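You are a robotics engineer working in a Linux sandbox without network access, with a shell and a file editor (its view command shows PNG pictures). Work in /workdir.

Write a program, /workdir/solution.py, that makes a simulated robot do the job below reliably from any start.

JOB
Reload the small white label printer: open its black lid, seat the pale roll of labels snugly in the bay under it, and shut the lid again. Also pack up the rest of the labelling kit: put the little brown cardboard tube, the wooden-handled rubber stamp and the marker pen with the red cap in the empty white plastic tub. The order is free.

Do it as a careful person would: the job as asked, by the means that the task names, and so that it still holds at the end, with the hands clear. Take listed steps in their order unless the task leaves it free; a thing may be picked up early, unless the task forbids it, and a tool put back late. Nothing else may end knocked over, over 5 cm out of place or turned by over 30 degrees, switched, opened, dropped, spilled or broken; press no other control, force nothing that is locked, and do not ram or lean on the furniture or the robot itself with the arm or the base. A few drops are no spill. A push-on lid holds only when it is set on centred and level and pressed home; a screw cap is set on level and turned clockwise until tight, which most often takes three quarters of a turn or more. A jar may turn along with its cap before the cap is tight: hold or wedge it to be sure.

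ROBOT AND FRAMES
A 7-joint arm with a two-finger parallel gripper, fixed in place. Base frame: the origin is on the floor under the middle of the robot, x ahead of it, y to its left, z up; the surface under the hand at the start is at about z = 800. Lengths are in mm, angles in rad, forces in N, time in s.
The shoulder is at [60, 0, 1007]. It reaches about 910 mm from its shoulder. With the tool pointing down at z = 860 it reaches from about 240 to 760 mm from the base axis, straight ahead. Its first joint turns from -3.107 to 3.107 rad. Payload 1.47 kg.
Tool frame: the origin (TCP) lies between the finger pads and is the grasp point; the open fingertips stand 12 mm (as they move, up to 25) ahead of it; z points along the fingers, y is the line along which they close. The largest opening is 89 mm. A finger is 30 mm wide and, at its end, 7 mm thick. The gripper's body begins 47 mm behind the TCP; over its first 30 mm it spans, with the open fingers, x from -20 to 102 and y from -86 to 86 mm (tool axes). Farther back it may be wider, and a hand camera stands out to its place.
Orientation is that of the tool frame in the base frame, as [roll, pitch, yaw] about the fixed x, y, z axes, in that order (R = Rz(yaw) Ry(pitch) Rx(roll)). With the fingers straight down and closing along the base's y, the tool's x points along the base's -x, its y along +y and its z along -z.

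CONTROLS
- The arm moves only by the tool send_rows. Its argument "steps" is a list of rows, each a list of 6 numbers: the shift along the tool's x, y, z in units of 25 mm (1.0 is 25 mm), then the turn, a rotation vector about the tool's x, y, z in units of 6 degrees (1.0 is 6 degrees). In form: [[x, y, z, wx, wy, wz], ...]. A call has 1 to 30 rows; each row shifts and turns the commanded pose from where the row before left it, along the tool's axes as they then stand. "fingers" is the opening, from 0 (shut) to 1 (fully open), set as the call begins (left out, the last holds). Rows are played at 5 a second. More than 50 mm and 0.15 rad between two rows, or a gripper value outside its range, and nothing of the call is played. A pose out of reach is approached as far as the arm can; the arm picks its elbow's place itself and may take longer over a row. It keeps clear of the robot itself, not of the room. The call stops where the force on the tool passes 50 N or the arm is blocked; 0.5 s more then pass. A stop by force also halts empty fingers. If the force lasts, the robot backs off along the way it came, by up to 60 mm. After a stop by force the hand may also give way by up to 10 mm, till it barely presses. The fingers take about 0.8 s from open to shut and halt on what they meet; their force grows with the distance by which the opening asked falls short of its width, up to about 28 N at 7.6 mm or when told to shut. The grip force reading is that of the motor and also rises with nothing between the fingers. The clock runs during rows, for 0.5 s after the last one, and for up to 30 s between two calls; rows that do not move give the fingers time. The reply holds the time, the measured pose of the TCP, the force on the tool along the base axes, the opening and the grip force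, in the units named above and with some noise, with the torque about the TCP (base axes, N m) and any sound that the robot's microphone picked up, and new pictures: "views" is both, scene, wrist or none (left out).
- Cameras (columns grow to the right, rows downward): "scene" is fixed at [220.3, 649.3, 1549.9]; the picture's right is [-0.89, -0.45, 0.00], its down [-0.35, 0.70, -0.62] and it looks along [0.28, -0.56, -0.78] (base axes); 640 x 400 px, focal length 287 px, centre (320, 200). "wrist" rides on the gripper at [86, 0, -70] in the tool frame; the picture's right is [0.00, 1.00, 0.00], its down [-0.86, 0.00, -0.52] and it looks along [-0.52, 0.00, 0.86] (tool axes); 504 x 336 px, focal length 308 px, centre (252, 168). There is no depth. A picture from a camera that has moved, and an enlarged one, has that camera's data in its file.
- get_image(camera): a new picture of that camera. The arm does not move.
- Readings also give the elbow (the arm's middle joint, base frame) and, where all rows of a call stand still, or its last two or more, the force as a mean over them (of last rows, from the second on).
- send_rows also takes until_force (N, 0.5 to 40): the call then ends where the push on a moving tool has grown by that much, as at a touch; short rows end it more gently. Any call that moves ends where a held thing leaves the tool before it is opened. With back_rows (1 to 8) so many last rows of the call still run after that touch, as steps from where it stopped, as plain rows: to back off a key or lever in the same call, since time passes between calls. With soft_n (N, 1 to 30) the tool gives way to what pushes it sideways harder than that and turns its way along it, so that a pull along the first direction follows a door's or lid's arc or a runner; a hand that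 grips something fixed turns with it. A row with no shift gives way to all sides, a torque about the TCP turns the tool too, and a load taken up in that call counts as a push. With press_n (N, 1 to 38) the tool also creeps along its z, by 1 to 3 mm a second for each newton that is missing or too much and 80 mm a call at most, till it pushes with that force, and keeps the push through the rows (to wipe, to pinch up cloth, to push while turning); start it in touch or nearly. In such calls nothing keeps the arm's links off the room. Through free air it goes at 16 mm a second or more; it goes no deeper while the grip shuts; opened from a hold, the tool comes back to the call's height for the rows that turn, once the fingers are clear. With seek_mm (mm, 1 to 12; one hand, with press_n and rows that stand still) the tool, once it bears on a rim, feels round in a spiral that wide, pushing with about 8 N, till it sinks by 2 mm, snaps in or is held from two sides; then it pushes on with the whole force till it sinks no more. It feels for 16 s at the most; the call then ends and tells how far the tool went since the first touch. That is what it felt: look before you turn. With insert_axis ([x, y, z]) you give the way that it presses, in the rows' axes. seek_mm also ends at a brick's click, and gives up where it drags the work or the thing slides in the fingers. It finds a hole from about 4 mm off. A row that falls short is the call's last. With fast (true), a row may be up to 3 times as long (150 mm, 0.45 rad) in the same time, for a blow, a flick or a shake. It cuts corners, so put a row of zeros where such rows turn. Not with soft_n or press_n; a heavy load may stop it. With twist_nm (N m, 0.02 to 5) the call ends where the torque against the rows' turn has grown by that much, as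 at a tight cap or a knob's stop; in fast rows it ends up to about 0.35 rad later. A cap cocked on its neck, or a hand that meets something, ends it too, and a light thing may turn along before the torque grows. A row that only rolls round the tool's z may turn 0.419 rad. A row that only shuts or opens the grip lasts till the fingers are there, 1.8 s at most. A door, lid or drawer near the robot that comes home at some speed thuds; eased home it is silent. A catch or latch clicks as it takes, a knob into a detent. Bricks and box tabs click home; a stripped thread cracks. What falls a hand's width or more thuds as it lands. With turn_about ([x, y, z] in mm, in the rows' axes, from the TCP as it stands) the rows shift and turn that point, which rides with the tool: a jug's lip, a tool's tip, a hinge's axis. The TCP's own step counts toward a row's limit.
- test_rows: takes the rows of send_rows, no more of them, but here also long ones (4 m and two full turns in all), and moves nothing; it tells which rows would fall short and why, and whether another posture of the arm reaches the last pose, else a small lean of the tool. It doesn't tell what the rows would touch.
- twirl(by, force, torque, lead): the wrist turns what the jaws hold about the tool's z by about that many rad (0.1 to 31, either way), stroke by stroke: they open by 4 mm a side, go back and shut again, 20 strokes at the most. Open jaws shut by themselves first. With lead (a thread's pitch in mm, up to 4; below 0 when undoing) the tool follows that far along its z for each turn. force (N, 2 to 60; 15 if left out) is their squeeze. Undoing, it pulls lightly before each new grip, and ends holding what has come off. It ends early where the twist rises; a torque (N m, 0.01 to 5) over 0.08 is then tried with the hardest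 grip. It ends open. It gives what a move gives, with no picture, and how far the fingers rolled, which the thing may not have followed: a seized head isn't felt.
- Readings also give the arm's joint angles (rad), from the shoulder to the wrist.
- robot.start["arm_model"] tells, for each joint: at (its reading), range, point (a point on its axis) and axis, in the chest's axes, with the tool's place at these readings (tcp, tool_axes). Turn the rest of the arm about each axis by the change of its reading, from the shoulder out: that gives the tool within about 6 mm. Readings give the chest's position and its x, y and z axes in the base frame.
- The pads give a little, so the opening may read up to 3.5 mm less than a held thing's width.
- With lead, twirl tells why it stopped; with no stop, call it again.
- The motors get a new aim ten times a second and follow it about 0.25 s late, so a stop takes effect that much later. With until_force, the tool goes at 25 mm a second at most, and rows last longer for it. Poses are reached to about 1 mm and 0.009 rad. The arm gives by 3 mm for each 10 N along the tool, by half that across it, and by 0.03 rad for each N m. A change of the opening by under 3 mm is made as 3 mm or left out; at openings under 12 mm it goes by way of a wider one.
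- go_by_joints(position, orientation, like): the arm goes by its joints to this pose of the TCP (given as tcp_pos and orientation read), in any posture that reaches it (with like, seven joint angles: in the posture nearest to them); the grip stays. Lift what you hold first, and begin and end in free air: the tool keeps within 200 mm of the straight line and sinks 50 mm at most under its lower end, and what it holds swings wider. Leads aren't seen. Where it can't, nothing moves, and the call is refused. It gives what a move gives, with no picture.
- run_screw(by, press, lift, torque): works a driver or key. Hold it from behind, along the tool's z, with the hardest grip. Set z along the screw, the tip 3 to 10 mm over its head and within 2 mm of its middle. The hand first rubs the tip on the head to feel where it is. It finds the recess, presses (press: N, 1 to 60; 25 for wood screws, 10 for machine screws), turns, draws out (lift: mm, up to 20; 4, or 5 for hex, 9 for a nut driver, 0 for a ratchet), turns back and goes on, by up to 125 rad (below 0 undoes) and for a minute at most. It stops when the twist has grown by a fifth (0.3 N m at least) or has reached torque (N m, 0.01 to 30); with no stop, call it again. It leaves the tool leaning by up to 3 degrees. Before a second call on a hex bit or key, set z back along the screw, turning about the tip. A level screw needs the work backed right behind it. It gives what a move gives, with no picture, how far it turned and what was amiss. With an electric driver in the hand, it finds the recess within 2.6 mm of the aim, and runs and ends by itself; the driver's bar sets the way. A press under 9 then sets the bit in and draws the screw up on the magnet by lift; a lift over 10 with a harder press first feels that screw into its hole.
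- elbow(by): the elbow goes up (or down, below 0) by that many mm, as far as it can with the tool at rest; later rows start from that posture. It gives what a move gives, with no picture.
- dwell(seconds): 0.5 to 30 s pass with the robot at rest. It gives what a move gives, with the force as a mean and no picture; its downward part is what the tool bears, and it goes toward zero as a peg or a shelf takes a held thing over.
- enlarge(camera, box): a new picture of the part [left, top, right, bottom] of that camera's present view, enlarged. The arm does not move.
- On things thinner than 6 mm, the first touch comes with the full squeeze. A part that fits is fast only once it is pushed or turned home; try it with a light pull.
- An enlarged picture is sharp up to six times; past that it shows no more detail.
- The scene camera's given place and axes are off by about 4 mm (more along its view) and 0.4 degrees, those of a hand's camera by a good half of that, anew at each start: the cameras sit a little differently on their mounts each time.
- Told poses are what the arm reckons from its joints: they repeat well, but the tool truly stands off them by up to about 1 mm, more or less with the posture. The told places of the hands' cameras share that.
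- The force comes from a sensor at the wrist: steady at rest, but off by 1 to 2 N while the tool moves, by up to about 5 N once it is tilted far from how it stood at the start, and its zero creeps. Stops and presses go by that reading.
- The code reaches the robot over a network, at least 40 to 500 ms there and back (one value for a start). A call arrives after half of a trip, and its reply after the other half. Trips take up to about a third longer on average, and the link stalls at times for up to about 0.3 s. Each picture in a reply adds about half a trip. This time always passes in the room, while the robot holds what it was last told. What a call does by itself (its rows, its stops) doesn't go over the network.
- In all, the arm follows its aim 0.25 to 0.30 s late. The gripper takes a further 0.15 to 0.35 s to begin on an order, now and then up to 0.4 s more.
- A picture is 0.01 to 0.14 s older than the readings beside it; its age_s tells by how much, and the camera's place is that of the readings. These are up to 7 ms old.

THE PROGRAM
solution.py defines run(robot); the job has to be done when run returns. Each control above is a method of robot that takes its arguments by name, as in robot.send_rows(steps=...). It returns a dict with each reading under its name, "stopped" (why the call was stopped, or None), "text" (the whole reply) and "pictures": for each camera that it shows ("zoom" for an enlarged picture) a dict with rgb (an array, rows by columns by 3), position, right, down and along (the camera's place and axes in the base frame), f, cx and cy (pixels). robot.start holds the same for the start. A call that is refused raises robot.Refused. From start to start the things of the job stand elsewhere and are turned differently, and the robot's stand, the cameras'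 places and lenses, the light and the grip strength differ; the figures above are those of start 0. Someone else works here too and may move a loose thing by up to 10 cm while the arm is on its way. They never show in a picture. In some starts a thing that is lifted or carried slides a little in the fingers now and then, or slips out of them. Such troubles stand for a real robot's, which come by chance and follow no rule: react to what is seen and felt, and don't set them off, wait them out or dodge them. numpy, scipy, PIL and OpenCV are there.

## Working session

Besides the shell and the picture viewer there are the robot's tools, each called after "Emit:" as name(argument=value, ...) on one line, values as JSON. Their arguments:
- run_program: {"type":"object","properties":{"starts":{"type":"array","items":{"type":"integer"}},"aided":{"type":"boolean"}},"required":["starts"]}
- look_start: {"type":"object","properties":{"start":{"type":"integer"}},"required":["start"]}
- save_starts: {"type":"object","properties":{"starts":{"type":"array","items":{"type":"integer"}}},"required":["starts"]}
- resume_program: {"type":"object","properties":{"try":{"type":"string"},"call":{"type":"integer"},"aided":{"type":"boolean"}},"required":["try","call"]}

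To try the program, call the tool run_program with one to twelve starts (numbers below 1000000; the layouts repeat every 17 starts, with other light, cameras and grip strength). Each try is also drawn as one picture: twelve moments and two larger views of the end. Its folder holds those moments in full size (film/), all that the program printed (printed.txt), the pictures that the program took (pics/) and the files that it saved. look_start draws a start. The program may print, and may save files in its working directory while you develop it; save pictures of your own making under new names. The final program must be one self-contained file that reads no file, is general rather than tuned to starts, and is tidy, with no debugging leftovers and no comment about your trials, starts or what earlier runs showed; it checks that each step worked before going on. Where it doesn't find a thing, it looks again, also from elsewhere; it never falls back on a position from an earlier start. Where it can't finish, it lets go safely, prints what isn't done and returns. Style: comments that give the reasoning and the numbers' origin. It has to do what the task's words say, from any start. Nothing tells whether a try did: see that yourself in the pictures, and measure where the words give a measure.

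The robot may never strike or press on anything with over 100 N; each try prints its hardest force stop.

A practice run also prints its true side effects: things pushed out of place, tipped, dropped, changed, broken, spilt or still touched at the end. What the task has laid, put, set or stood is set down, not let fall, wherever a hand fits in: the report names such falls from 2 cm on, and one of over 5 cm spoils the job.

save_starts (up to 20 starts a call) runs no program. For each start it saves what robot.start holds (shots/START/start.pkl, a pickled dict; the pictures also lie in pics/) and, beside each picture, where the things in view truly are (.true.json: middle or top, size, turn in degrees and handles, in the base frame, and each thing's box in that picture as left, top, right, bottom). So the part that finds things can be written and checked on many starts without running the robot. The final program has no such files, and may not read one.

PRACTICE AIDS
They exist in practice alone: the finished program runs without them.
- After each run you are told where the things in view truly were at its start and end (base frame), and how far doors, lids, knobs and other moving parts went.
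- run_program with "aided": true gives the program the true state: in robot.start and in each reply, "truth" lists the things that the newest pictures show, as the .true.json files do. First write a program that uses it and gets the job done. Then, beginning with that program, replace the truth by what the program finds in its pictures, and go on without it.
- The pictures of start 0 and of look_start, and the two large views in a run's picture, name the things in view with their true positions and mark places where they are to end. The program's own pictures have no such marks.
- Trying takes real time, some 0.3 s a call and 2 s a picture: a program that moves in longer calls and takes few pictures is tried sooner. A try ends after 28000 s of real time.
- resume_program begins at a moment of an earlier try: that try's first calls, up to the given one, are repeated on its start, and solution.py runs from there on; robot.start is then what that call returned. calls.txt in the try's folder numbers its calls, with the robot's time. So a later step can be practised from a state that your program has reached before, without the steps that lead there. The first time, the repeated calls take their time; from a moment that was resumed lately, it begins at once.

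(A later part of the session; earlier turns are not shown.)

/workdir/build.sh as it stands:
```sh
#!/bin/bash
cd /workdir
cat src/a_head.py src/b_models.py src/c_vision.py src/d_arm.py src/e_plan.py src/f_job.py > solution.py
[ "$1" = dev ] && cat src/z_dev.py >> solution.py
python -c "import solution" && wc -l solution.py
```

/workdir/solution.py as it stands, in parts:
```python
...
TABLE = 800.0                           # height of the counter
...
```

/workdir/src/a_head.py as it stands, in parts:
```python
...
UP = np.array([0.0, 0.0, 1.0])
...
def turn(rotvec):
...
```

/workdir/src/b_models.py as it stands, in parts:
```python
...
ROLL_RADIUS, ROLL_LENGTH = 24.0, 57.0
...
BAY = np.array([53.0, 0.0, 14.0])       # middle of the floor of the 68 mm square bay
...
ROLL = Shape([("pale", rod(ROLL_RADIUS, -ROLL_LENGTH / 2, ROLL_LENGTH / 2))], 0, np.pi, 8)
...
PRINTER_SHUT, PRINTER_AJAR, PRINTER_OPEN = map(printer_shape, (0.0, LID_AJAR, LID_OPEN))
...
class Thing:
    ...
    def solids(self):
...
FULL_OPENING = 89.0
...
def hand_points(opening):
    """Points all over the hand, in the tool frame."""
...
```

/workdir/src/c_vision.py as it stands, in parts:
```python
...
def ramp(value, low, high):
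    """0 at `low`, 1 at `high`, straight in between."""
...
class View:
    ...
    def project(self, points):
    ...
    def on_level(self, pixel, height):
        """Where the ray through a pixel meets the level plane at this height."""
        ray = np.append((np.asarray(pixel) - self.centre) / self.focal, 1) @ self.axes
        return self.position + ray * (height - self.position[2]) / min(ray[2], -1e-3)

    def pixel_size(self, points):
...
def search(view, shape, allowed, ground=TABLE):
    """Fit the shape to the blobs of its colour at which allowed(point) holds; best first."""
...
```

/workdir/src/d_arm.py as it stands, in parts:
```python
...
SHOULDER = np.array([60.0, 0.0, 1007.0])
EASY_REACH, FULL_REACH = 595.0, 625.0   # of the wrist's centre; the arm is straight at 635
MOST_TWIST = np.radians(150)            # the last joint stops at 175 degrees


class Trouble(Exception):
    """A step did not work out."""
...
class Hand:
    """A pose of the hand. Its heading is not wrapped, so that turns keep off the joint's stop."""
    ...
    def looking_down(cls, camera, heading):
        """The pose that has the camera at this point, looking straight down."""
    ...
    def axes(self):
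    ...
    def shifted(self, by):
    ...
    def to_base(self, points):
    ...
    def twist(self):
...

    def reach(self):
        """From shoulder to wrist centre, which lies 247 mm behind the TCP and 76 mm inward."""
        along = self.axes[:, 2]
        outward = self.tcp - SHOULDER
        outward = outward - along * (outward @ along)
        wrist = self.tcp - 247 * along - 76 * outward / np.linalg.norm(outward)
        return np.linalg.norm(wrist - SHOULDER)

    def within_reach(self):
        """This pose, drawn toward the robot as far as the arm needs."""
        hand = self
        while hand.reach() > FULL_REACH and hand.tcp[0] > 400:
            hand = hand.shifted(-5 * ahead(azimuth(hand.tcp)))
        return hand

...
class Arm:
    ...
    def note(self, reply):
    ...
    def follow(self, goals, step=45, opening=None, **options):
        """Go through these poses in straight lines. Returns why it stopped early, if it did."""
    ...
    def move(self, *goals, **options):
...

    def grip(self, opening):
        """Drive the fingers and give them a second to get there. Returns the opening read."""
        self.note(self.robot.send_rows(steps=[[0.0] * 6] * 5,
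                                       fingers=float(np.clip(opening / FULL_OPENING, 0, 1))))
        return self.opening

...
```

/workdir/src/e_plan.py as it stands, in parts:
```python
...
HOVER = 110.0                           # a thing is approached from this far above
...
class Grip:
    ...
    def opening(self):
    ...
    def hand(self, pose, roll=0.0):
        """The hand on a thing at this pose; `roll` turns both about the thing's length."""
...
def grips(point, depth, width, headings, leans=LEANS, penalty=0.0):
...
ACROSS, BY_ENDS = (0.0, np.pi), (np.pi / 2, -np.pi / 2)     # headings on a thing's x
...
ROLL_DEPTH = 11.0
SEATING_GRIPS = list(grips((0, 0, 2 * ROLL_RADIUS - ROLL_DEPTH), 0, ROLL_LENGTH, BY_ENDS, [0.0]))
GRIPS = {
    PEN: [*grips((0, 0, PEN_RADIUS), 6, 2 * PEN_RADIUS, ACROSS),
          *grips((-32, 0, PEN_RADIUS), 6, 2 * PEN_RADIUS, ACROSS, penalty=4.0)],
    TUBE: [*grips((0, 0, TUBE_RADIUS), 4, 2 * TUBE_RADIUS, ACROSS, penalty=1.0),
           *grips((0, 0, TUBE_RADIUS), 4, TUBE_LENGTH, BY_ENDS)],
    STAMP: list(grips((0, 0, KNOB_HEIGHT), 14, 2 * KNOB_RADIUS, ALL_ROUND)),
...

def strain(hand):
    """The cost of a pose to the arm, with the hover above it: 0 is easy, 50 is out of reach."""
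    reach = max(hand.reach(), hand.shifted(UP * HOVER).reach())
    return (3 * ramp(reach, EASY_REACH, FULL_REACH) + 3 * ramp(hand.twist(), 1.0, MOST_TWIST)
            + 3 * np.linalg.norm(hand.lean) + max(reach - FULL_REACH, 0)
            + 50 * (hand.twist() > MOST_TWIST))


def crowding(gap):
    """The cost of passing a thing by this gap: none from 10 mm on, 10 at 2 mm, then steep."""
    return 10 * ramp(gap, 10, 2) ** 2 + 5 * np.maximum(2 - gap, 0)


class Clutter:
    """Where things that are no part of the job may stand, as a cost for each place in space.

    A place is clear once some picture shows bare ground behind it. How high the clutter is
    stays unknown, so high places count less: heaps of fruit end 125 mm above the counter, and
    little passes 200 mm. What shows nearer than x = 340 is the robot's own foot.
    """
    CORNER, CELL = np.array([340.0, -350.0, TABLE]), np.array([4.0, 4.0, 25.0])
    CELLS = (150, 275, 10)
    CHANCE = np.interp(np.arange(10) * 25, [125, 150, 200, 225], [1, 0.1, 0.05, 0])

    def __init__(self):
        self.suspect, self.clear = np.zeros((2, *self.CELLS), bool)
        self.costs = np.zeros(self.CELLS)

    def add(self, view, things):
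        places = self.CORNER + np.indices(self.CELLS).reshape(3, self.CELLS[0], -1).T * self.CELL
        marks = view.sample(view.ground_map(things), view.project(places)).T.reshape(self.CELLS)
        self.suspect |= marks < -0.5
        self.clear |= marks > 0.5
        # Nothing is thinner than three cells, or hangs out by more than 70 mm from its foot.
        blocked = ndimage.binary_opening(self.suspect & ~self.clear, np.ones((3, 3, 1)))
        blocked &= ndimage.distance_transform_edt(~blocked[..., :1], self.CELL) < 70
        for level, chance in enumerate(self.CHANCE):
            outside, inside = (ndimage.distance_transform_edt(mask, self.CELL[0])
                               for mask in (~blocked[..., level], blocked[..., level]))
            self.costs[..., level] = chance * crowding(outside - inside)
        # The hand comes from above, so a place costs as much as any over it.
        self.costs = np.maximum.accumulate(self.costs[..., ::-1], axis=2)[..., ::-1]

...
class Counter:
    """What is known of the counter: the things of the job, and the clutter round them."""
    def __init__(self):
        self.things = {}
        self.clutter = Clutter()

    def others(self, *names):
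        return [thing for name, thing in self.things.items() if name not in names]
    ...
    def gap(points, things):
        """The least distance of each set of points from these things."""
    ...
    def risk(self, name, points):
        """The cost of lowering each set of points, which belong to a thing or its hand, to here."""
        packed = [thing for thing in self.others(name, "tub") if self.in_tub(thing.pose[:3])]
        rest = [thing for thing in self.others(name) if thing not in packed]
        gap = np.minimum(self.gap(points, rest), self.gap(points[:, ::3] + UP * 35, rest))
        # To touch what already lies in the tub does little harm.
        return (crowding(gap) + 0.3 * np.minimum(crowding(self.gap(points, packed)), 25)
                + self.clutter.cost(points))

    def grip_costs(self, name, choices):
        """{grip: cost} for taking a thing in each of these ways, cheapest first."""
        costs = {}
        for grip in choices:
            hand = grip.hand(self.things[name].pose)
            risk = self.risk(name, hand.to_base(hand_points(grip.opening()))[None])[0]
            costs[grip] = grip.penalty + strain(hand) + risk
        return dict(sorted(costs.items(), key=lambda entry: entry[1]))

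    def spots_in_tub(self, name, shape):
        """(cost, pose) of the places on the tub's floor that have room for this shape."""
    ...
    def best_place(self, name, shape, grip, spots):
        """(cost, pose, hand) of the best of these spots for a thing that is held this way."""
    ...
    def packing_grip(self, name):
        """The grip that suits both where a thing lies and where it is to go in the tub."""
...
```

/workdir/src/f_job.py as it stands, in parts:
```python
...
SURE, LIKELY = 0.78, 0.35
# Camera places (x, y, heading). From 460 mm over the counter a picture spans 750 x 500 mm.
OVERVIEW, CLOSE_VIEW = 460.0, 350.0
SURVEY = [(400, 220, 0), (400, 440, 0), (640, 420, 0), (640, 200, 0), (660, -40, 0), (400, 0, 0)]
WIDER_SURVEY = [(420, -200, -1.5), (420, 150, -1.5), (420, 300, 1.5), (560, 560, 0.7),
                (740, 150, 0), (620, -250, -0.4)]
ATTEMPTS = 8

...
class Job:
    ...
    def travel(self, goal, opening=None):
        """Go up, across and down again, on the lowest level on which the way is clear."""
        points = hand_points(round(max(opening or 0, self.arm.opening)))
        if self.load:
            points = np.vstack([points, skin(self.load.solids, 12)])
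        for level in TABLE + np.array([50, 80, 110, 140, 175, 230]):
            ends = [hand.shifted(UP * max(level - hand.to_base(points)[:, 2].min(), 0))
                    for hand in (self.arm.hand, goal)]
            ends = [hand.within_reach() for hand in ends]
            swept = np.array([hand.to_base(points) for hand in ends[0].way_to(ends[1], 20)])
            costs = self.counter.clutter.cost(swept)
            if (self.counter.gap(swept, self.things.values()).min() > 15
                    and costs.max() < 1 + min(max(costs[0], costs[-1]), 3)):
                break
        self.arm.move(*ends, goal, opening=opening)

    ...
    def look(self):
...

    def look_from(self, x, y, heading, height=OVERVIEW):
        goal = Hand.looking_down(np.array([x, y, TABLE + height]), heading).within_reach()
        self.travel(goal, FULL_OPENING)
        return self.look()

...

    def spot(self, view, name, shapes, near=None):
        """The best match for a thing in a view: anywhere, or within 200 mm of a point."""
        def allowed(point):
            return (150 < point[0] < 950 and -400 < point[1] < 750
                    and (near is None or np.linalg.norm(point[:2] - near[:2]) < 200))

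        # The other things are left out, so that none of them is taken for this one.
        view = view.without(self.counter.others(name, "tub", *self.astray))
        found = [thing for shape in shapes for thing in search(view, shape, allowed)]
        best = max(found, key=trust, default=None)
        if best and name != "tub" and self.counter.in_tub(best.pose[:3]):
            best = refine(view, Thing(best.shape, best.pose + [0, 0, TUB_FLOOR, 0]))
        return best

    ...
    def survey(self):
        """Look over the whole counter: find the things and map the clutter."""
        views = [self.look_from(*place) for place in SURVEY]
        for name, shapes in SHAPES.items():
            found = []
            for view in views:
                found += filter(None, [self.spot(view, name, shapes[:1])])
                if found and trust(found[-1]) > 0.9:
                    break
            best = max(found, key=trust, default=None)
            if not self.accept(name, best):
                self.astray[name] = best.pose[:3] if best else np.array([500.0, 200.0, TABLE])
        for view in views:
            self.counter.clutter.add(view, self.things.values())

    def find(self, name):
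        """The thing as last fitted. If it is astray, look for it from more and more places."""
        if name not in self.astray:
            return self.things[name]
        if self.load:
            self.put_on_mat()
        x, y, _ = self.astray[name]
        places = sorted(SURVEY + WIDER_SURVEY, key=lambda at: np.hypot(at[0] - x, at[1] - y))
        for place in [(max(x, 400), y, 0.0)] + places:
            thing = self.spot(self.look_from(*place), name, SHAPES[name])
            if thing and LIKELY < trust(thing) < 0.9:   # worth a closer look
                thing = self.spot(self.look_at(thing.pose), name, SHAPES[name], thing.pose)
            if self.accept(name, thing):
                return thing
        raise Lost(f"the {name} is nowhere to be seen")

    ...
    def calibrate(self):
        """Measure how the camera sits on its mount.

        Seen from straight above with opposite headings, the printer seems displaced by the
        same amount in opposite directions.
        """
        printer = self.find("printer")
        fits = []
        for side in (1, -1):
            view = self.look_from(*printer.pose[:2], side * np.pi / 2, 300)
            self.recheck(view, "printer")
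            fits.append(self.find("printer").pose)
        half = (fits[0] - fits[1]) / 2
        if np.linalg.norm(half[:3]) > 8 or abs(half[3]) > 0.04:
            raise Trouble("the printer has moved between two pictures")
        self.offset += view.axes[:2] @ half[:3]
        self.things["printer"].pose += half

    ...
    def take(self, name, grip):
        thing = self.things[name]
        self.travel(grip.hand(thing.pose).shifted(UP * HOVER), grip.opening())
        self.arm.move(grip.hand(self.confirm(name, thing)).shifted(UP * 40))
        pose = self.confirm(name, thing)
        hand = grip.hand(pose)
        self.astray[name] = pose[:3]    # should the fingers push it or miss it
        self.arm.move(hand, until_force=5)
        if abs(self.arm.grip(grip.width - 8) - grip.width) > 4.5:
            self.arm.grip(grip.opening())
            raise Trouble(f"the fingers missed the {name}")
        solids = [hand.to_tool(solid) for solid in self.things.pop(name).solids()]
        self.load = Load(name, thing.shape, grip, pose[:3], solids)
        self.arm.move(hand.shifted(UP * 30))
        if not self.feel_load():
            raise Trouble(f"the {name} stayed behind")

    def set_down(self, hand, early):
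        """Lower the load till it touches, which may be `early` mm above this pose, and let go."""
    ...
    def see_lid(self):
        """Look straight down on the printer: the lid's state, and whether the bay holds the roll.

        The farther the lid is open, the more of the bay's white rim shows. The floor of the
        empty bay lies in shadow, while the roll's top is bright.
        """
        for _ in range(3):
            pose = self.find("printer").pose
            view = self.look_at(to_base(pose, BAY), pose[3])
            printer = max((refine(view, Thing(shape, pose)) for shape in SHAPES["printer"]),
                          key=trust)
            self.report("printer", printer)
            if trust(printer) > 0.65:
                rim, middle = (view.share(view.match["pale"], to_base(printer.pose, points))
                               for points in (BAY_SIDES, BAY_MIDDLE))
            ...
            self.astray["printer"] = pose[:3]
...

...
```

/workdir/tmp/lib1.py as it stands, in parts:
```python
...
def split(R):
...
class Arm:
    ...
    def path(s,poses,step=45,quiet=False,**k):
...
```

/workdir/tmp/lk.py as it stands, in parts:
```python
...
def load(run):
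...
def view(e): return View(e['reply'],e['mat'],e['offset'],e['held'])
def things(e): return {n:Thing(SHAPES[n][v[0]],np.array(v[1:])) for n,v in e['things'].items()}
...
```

```bash
cd /workdir && grep -v FIT runs/017_start21/log.txt | sed -n 14,24p | cut -c1-200; grep -i -m2 blocked runs/017_start21/calls.txt | cut -c1-400; python - <<'E'
import pickle
s=pickle.load(open('/workdir/shots/21/start.pkl','rb')); print(s['joint angles'],s['tcp_pos'],s['elbow']); print([j['range'] for j in s['arm_model']['joints']] if 'joints' in s['arm_model'] else s['arm_model'])
E
cat > tmp/tp.py <<'E'
from lk import *
exec(''.join(open('/workdir/src/'+f).read() for f in ('d_arm.py','e_plan.py')))
def counter(run,upto=None):
    L=load(run); c=Counter(); c.things.update(things(L[-1] if upto is None else L[upto]))
    for e in L[:upto]:
        if e['reply']['tcp_pos'][2]>1030: c.clutter.add(view(e),c.things.values())
    return c
if __name__=='__main__':
  ims=[]
  for run in sys.argv[1:] or [f.split('/')[-1] for f in sorted(glob.glob('/workdir/runs/017_*'))]:
    c=counter(run)
    print(run[-2:],'tub',c.things['tub'].pose.round(1))
    K=c.clutter; im=np.clip(np.dstack([K.costs[...,0]*12,K.costs[...,3]*12,K.costs[...,7]*100]),0,255).astype(np.uint8)[::-1,::-1]
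    im=cv2.resize(im,None,fx=2,fy=2,interpolation=0)
    def px(p): return np.c_[(K.CELLS[1]-.5-(p[:,1]-K.CORNER[1])/4)*2,(K.CELLS[0]-.5-(p[:,0]-K.CORNER[0])/4)*2].astype(np.int32)
    for n in ('pen','tube','stamp'):
        t0=time.time(); g=c.packing_grip(n); th=c.things[n]; h=g.hand(th.pose)
        pc=c.grip_costs(n,[g])[g]; t1=time.time()
        cost,pose,hp=c.best_place(n,th.shape,g,c.spots_in_tub(n,th.shape))
        pts=hp.to_base(hand_points(g.width+10))[None]
        print(f'  {n} w{g.width:.0f} x{g.point[0]:.0f} l{np.degrees(g.lean):.0f} h{np.degrees(h.heading):.0f} c{pc:.0f} | {cost:.0f} h{np.degrees(hp.heading):.0f}',np.degrees(hp.lean).round()[:2],f'gap{c.gap(pts,[c.things["tub"]])[0]:.0f} cl{c.clutter.cost(pts)[0]:.0f} {t1-t0:.0f}+{time.time()-t1:.1f}s')
        c.things[n]=Thing(th.shape,pose)
    for th in c.things.values():
        for so in th.solids(): cv2.polylines(im,[cv2.convexHull(px(so))],True,(0,0,255),1)
    ims.append(im)
    c.things['printer'].shape=PRINTER_OPEN
    print('  roll',[(round(float(x),1),g in SEATING_GRIPS) for g,x in c.grip_costs('roll',SEATING_GRIPS+GRIPS[ROLL]).items()][:1])
  while len(ims)%3: ims.append(ims[0]*0)
  cv2.imwrite('/workdir/tmp/a.png',np.vstack([np.hstack(ims[i:i+3]) for i in range(0,len(ims),3)]))
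E
cd tmp; python tp.py
```

```text
t19.8 tcp[ 622.8  -39.8 1155.3] h-0 l[31.  0.] F[0.1, 0.1, -0.3] w88.7 g0.1 q[-0.7 -0.1  0.6  1.8  0.2  0.9 -0.2] 
t20.7 tcp[ 622.5  -39.1 1155.3] h-0 l[31.  0.] F[0.1, 0.1, -0.4] w88.7 g0.1 q[-0.7 -0.1  0.6  1.8  0.2  0.9 -0.2] 
LOOK 4 mat [ 4.72 -0.04 -0.08] 
t23.0 tcp[ 466.7  -14.9 1161.5] h0 l[32. -0.] F[-0.5, 0.3, 0.9] w88.7 g0.3 q[-0.4 -0.7  0.2  2.3  0.3  1.  -0.2] stopped in row 7: the arm was blocked (arm near the robot's  stops so far=1 stopped in 
t25.2 tcp[ 363.8  219.7 1151.3] h-0 l[31. -0.] F[0.0, -0.1, -0.2] w88.7 g0.0 q[-0.  -0.8  0.6  2.3  0.2  1.1  0.4]  stops so far=1
t26.1 tcp[ 364.1  219.2 1151.2] h-0 l[30.  0.] F[0.0, -0.1, -0.2] w88.7 g0.1 q[-0.  -0.8  0.5  2.3  0.2  1.1  0.4]  stops so far=1
LOOK 5 mat [ 4.79 -0.04 -0.08] 
t28.2 tcp[ 361.7  440.  1156. ] h0 l[31. -0.] F[0.0, 0.0, -0.4] w88.7 g0.1 q[-0.5 -0.4  1.4  1.7 -0.1  1.2  1. ]  stops so far=1
t29.0 tcp[ 361.7  440.  1156. ] h0 l[31. -0.] F[0.1, 0.1, -0.6] w88.7 g0.0 q[-0.5 -0.4  1.4  1.7 -0.1  1.2  1. ]  stops so far=1
LOOK 6 mat [ 4.8  -0.04 -0.08] 
t31.5 tcp[ 602.9  420.3 1154.9] h0 l[31. -0.] F[0.0, 0.1, -0.3] w88.7 g0.1 q[-1.8 -0.7  2.1  1.   0.3  1.2  0.5]  stops so far=1
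[0.77, -0.087, 0.014, 1.745, 0.002, 1.484, -2.36] [379.4, 318.5, 1103.7] [79.1, 19.1, 1303.1]
{'at': [0.76882, -0.08657, 0.01396, 1.74481, 0.00087, 1.48301, -2.35916], 'range': [[-3.05433, 3.05433], [-2.02458, 2.05949], [-3.05433, 3.05433], [-0.05236, 3.15905], [-3.05433, 3.05433], [-1.65806, 3.10669], [-3.05433, 3.05433]], 'point': [[60.0, 0.0, 0.0], [60.0, 0.0, 0.0], [41.8, -17.6, 291.9], [78.9, 19.3, 296.4], [325.5, 264.8, 343.7], [325.5, 264.8, 343.7], [379.4, 318.4, 246.7]], 'axis': [[0.0, 0.0, 1.0], [-0.6953, 0.7187, 0.0], [-0.0621, -0.0601, 0.9963], [-0.7053, 0.7089, -0.0012], [0.7063, 0.7025, -0.0874], [-0.7053, 0.709, -0.0003], [0.0005, 0.0, -1.0]], 'slides': [False, False, False, False, False, False, False], 'tcp': [379.5, 318.4, 96.9], 'tool_axes': [[-1.0, -0.0004, -0.0005], [-0.0004, 1.0, 0.0], [0.0005, 0.0, -1.0]]}
17 tub [ 690.2 -128.8  800.     1.5]
  pen w17 x0 l24 h88 c2 | 21 h-64 [ 10. -22.] gap2 cl6 3+0.2s
  tube w12 x0 l-24 h85 c8 | 14 h116 [ 10. -22.] gap8 cl2 4+1.2s
  stamp w32 x0 l0 h91 c0 | 10 h41 [0. 0.] gap11 cl3 1+0.4s
  roll [(0.0, True)]
19 tub [ 723.7 -131.8  800.     1.5]
  pen w17 x0 l-12 h-1 c5 | 14 h114 [  5. -11.] gap8 cl5 1+0.2s
  tube w12 x0 l24 h24 c13 | 21 h-81 [  4. -24.] gap8 cl4 1+1.2s
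  stamp w32 x0 l12 h-4 c1 | 10 h39 [9. 8.] gap17 cl2 1+0.3s
  roll [(13.4, False)]
21 tub [786.1  22.4 800.    1.6]
  pen w17 x0 l-24 h23 c2 | 22 h121 [ 12. -21.] gap2 cl2 1+0.2s
  tube w12 x0 l12 h38 c5 | 26 h46 [8. 9.] gap3 cl2 3+1.0s
  stamp w32 x0 l-24 h1 c1 | 9 h121 [ 12. -21.] gap9 cl1 1+0.3s
  roll [(0.0, True)]
23 tub [725.8  79.4 800.    1.7]
  pen w17 x0 l12 h16 c1 | 20 h82 [ 2. 12.] gap1 cl4 1+0.2s
  tube w12 x0 l0 h72 c5 | 17 h-143 [ 15. -19.] gap11 cl5 7+1.2s
  stamp w32 x0 l24 h13 c1 | 8 h37 [19. 15.] gap15 cl0 1+0.2s
  roll [(0.0, True)]
26 tub [6.374e+02 2.530e+01 8.000e+02 1.000e-01]
  pen w17 x0 l0 h84 c0 | 0 h36 [0. 0.] gap11 cl0 0+0.1s
  tube w12 x0 l12 h82 c8 | 7 h24 [ 20. -18.] gap5 cl0 1+0.7s
  stamp w32 x0 l-12 h-19 c1 | 1 h96 [  1. -12.] gap14 cl0 1+0.2s
  roll [(0.0, True)]
27 tub [762.2  -2.7 800.    1.6]
  pen w17 x-32 l12 h55 c5 | 22 h-75 [  3. -12.] gap2 cl4 2+0.2s
  tube w12 x0 l-12 h-18 c17 | 18 h150 [10. -6.] gap9 cl0 3+0.9s
  stamp w32 x0 l-24 h70 c1 | 10 h120 [ 12. -21.] gap9 cl0 1+0.2s
  roll [(0.4, True)]
28 tub [672.   63.9 800.    1.1]
  pen w17 x0 l12 h89 c1 | 1 h63 [ 5. 11.] gap10 cl0 0+0.1s
  tube w57 x0 l0 h12 c0 | 1 h-27 [0. 0.] gap9 cl0 4+0.2s
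  stamp w32 x0 l12 h30 c1 | 0 h-27 [11. -5.] gap14 cl0 1+0.3s
  roll [(0.0, True)]
29 tub [651.7 -11.1 800.    2. ]
  pen w17 x0 l0 h64 c1 | 1 h-64 [0. 0.] gap11 cl0 0+0.1s
  tube w57 x0 l-12 h190 c54 | 6 h26 [-11.  -5.] gap10 cl2 0+0.2s
  stamp w32 x0 l0 h38 c1 | 6 h-4 [0. 0.] gap15 cl0 1+0.2s
  roll [(0.0, True)]
```

View /workdir/tmp/a.png

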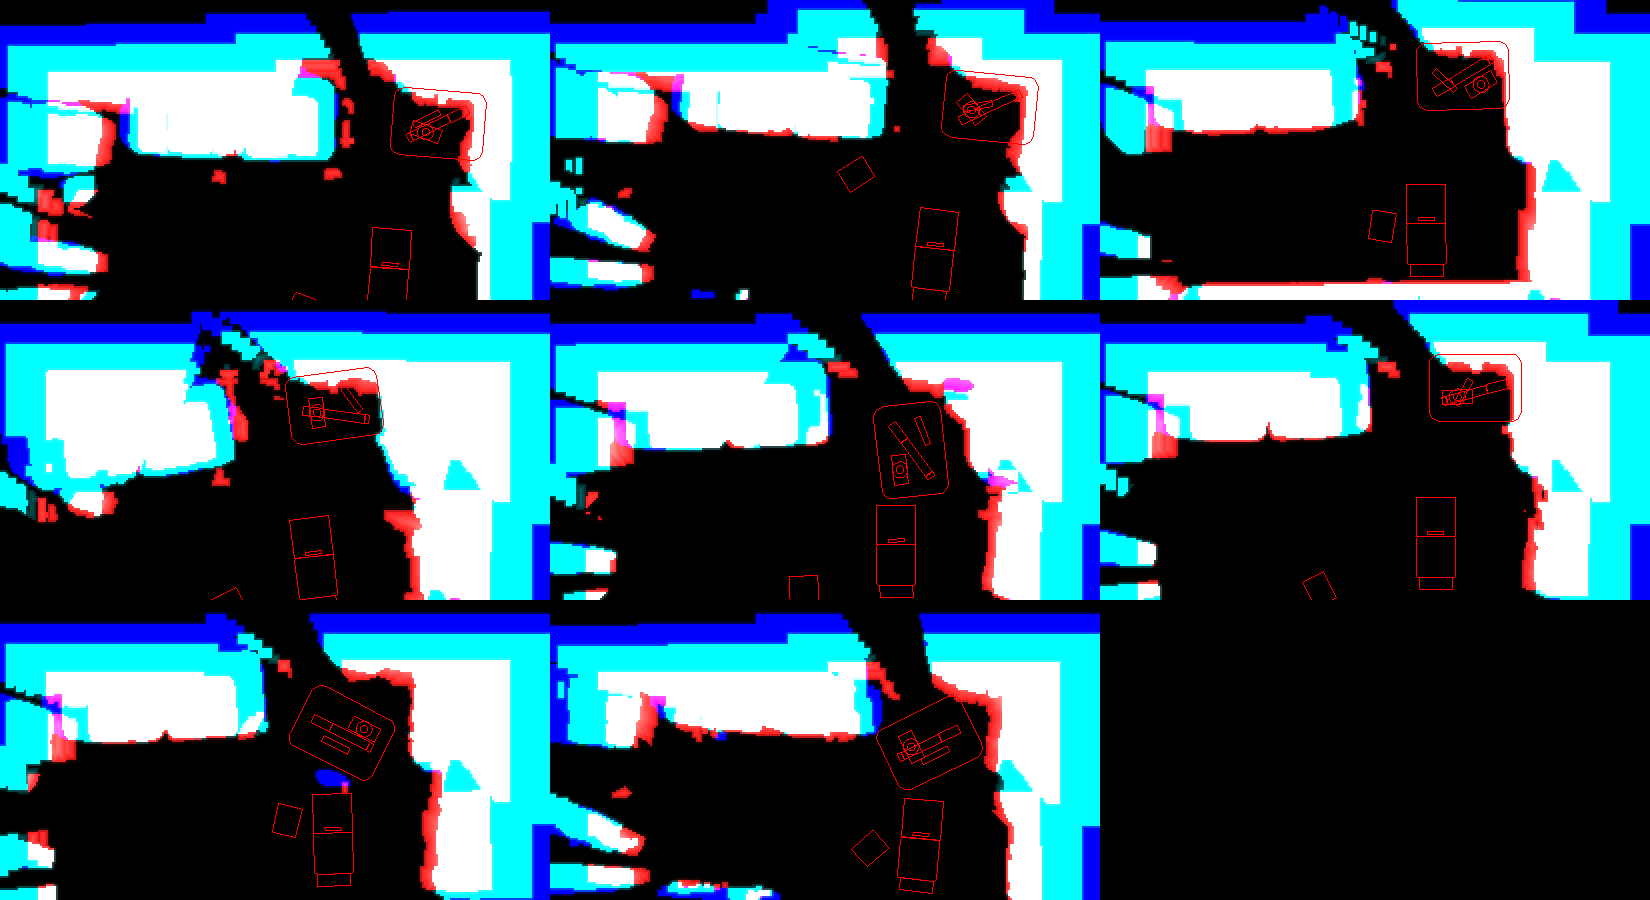

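```bash
cd /workdir && grep -m1 "blocked" runs/017_start21/log.txt | cut -c150-700; grep -n "" runs/017_start21/calls.txt | sed -n 10,13p | cut -c1-300; python - <<'E'
import pickle
s=pickle.load(open('/workdir/shots/21/start.pkl','rb')); print(s['text'][-900:])
E
grep -h "^t" runs/01[67]_*/log.txt | sed 's/.*q\[\(.*\)\].*/\1/' | awk '{print $2}' | sort -n | uniq -c | head -5
```

```text
d (arm near the robot's  stops so far=1 stopped in row 7=the arm was blocked (arm near the robot's body); the commanded pose is now the measured one
10:10 20.7 s send_rows
11:11 23.0 s send_rows
12:12 25.2 s send_rows
13:13 26.1 s send_rows
time_s: 0.0
tcp_pos: [379.4, 318.5, 1103.7]
orientation: [3.141, 0.0, -3.141]
contact_force: [0.0, 0.0, 0.0]
wrist_torque: [0.0, 0.0, 0.0]
width: 88.7
finger_force: 0.0
joint angles: [0.77, -0.087, 0.014, 1.745, 0.002, 1.484, -2.36]
elbow: [79.1, 19.1, 1303.1]
chest position: [0.2, -0.1, 1006.9]
chest axes: [[1.0, 0.0001, 0.0], [-0.0001, 1.0, 0.0], [0.0, 0.0, 1.0]]
     10 -1.
     13 -0.8
     27 -0.7
     13 -0.6
     14 -0.5
```

```bash
cd /workdir && python - <<'E'
import sys,re,glob; sys.path.insert(0,'/workdir/tmp')
from lk import *
def el(q): return np.array([60,0,1007])+turn(UP*q[0])@turn([0,q[1],0])@turn(UP*q[2])@np.array([52.5,0,293])
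L=load('016'); print(L[30]['reply']['elbow'],el(L[30]['reply']['joint angles']).round())
R=[]
for f in glob.glob('runs/01[3-7]_*/log.txt'):
    for l in open(f):
        m=re.search(r'tcp\[(.*?)\].* q\[(.*?)\]',l)
        if m: q=np.array(m[2].split(),float); R.append((*el(q).round(),m[1],f[5:16],'blocked' in l,q))
R.sort(key=lambda r:r[0])
for r in R[:14:2]+[r for r in R if r[5]]: print(*r)
E
```

```text
[-54.0, 81.0, 1269.9] [ -54.   81. 1270.]
-158.0 0.0 1209.0  3.6230e+02 -2.0000e-01  1.1576e+03 013_start20 False [ 0.  -1.  -0.   2.4 -0.   1.2  0. ]
-158.0 0.0 1209.0  362.6    0.5 1156.7 016_start22 False [-0.  -1.   0.   2.4  0.   1.2 -0. ]
-157.0 -27.0 1209.0  361.3    0.3 1156.2 014_start21 False [ 0.1 -1.  -0.1  2.4 -0.1  1.2  0.1]
-157.0 27.0 1209.0  362.1    0.1 1155.6 014_start21 False [-0.1 -1.   0.1  2.5  0.1  1.2 -0.1]
-157.0 22.0 1209.0  362.5    0.3 1154.2 014_start21 False [-0.1 -1.   0.   2.5  0.1  1.1 -0.1]
-153.0 49.0 1209.0  362.     0.5 1154.8 017_start26 False [-0.2 -1.   0.1  2.5  0.2  1.2 -0.1]
-147.0 70.0 1209.0  362.5    0.1 1155.9 014_start21 False [-0.3 -1.   0.1  2.4  0.2  1.2 -0.2]
-74.0 68.0 1264.0  466.7  -14.9 1161.5 017_start21 True [-0.4 -0.7  0.2  2.3  0.3  1.  -0.2]
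```

View /workdir/runs/017_start21/film.png

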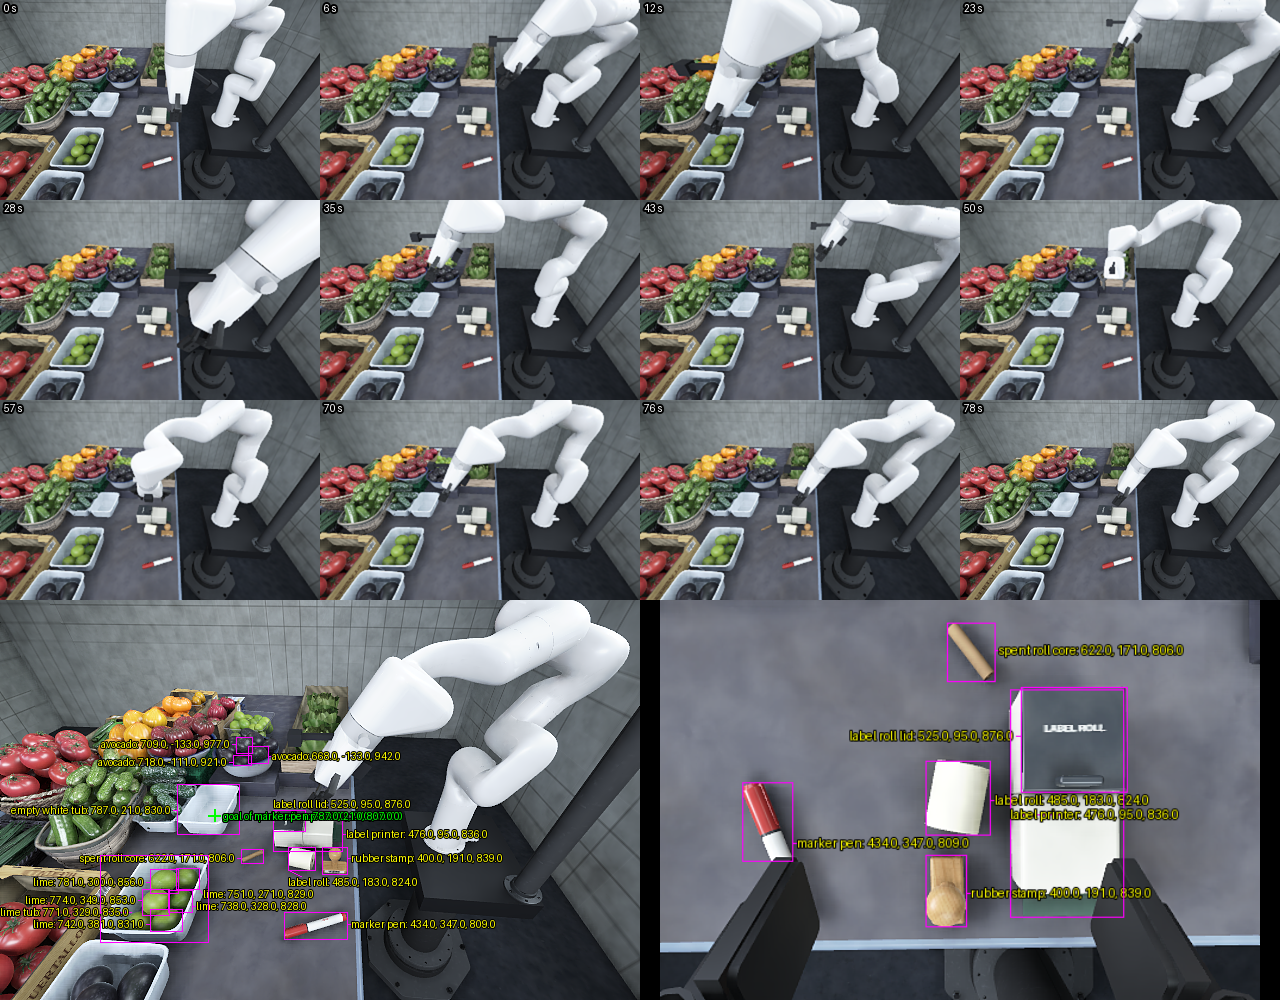

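```bash
cd /workdir && python - <<'E'
def sub(f,a,b):
    s=open(f).read(); assert s.count(a)==1,(f,a); open(f,'w').write(s.replace(a,b))
B,C,D,P,J='src/b_models.py','src/c_vision.py','src/d_arm.py','src/e_plan.py','src/f_job.py'
sub(D,'''EASY_REACH, FULL_REACH = 595.0, 625.0   # of the wrist's centre; the arm is straight at 635
MOST_TWIST = np.radians(150)            # the last joint stops at 175 degrees
''','''UPPER_ARM, FOREARM = 298.0, 351.0
LEAST_REACH, EASY_REACH, FULL_REACH = 170.0, 595.0, 625.0       # from shoulder to wrist centre
EASY_TWIST, FULL_TWIST = np.radians([145, 170])                 # the last joint stops at 175
''')
s=open(D).read()
a=s.index("    def reach(self):"); b=s.index("    def within_reach")
s=s[:a]+'''    def wrist(self):
        """From shoulder to wrist centre, which lies 247 mm behind the TCP and 76 mm inward."""
        along = self.axes[:, 2]
        outward = self.tcp - SHOULDER
        outward = outward - along * (outward @ along)
        return self.tcp - 247 * along - 76 * outward / np.linalg.norm(outward) - SHOULDER

    def reach(self):
        return np.linalg.norm(self.wrist())

    def elbow_back(self):
        """How far behind the shoulder the raised elbow comes, toward the scene camera's mast."""
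        reach = self.reach()
        bend = (UPPER_ARM ** 2 + reach ** 2 - FOREARM ** 2) / (2 * UPPER_ARM * reach)
        return -UPPER_ARM * np.cos(np.arcsin(self.wrist()[2] / reach) + np.arccos(min(bend, 1)))

'''+s[b:]
s=s.replace('''    def grip(self, opening):''','''    def swing(self, *goals, **options):
        """A move through free air. If the arm's posture stops it, raise the elbow and go on."""
        stop = self.follow(goals, **options)
        if stop and "force" not in stop:
            self.note(self.robot.elbow(by=200))
            stop = self.follow(goals[-2:], step=20, **options)
        if stop:
            raise Trouble(f"a move ended early: {stop}")

    def grip(self, opening):''')
open(D,'w').write(s)
s=open(P).read()
a=s.index("def strain(hand):"); b=s.index("def crowding")
s=s[:a]+'''def strain(hand, hover=HOVER):
    """The cost of a pose to the arm, with the hover above it: 0 is easy, 50 is out of reach."""
    above = hand.shifted(UP * hover)
    near, far = sorted([hand.reach(), above.reach()])
    return (3 * ramp(far, EASY_REACH, FULL_REACH) + max(far - FULL_REACH, LEAST_REACH - near, 0)
            + np.interp(hand.twist(), [1.0, EASY_TWIST, FULL_TWIST, np.pi], [0, 3, 25, 100])
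            + 4 * ramp(above.elbow_back(), 60, 160) + 3 * np.linalg.norm(hand.lean))


'''+s[b:]
open(P,'w').write(s)
sub(P,"SEATING_GRIPS = list(grips((0, 0, 2 * ROLL_RADIUS - ROLL_DEPTH), 0, ROLL_LENGTH, BY_ENDS, [0.0]))","SEATING_GRIPS = list(grips((0, 0, ROLL_RADIUS), ROLL_DEPTH - ROLL_RADIUS, ROLL_LENGTH, BY_ENDS))")
sub(P,"little passes 200 mm. What shows nearer than x = 340 is the robot's own foot.","little passes 200 mm. What shows nearer than x = 390 is the counter's edge or the robot's foot.")
sub(P,"        self.suspect |= marks < -0.5\n","""        behind = view.on_level(view.project(places), TABLE)[..., 0].T.reshape(self.CELLS)
        self.suspect |= (marks < -0.5) & (behind > 390)
""")
sub(C,'''        ray = np.append((np.asarray(pixel) - self.centre) / self.focal, 1) @ self.axes
        return self.position + ray * (height - self.position[2]) / min(ray[2], -1e-3)
''','''        ray = (pixel - self.centre) / self.focal @ self.axes[:2] + self.axes[2]
        return self.position + ray * (height - self.position[2]) / np.minimum(ray[..., 2:], -1e-3)
''')
sub(P,"[1, 0.1, 0.05, 0])","[1, 0.07, 0.03, 0])")
sub(P,"packed)), 25)","packed)), 40)")
sub(P,"        self.clutter = Clutter()\n","        self.clutter = Clutter()\n        self.failed = []                # (name, hand) of grips that have gone wrong\n")
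sub(P,"            costs[grip] = grip.penalty + strain(hand) + risk\n","""            failures = sum(other == name and np.linalg.norm(hand.tcp - tried.tcp) < 25
                           and abs(hand.heading - tried.heading) < 0.4
                           for other, tried in self.failed)
            costs[grip] = grip.penalty + strain(hand) + risk + 6 * failures
""")
sub(J,"        self.arm.move(*ends, goal, opening=opening)","        self.arm.swing(*ends, goal, opening=opening)")
sub(J,'''# Camera places (x, y, heading). From 460 mm over the counter a picture spans 750 x 500 mm.''','''# Camera places (x, y). From 460 mm over the counter a picture spans 750 x 500 mm.''')
sub(J,'''SURVEY = [(400, 220, 0), (400, 440, 0), (640, 420, 0), (640, 200, 0), (660, -40, 0), (400, 0, 0)]
WIDER_SURVEY = [(420, -200, -1.5), (420, 150, -1.5), (420, 300, 1.5), (560, 560, 0.7),
                (740, 150, 0), (620, -250, -0.4)]
''','''SURVEY = [(450, 220), (400, 460), (640, 420), (640, 200), (660, -40), (420, 0)]
WIDER_SURVEY = [(420, -200), (330, 150), (330, 330), (560, 580), (760, 100), (620, -250)]
''')
s=open(J).read()
a=s.index("    def look_from"); b=s.index("    def spot(")
s=s[:a]+'''    def look_from(self, point, height=OVERVIEW, headings=np.radians([0, 45, -45, 90, -90])):
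        """A view straight down on a point, with the heading that is easiest on the arm."""
        camera = np.array([max(point[0], 330), point[1], TABLE + height])
        hands = [Hand.looking_down(camera, heading).within_reach() for heading in headings]
        self.travel(min(hands, key=lambda hand: strain(hand, 0) + abs(hand.heading)), FULL_OPENING)
        return self.look()

    def look_at(self, point):
        return self.look_from(point, CLOSE_VIEW)

'''+s[b:]
s=s.replace("self.look_from(*place)","self.look_from(place)").replace("[(max(x, 400), y, 0.0)] + places","[(x, y)] + places")
s=s.replace("self.look_from(*printer.pose[:2], side * np.pi / 2, 300)","self.look_from(printer.pose, 300, [side * np.pi / 2])")
s=s.replace("self.look_at(to_base(pose, BAY), pose[3])","self.look_at(to_base(pose, BAY))")
s=s.replace('''        thing = self.things[name]
        self.travel(grip.hand(thing.pose).shifted(UP * HOVER), grip.opening())
''','''        thing = self.things[name]
        self.counter.failed.append((name, grip.hand(thing.pose)))      # till it has worked
        self.travel(grip.hand(thing.pose).shifted(UP * HOVER), grip.opening())
''').replace('''            raise Trouble(f"the {name} stayed behind")
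''','''            raise Trouble(f"the {name} stayed behind")
        self.counter.failed.pop()
''')
open(J,'w').write(s)
E
./build.sh dev; python - <<'E'
from solution import *
for h,pts in ((460,SURVEY+WIDER_SURVEY),(350,[(436,-33),(525,95),(321,138),(271,420),(354,539),(787,21),(500,-44)])):
  for p in pts:
    cam=np.array([max(p[0],330),p[1],800+h]); hs=[Hand.looking_down(cam,a).within_reach() for a in np.radians([0,45,-45,90,-90])]
    b=min(hs,key=lambda x:strain(x,0)+abs(x.heading)); print(p,round(np.degrees(b.heading)),round(b.elbow_back()),round(b.reach()),end=' | ')
E
```

```text
1399 solution.py
(450, 220) -45 -18 504 | (400, 460) 0 -74 539 | (640, 420) 45 -142 584 | (640, 200) 0 -44 510 | (660, -40) 0 -21 491 | (420, 0) 90 13 487 | (420, -200) 45 15 481 | (330, 150) -45 96 426 | (330, 330) 0 69 436 | (560, 580) 0 -189 622 | (760, 100) 0 -132 576 | (620, -250) 0 -51 515 | (436, -33) -90 19 412 | (525, 95) -45 9 408 | (321, 138) -90 9 433 | (271, 420) 0 -16 429 | (354, 539) 0 -131 535 | (787, 21) 0 -149 540 | (500, -44) 45 55 369 | 
```

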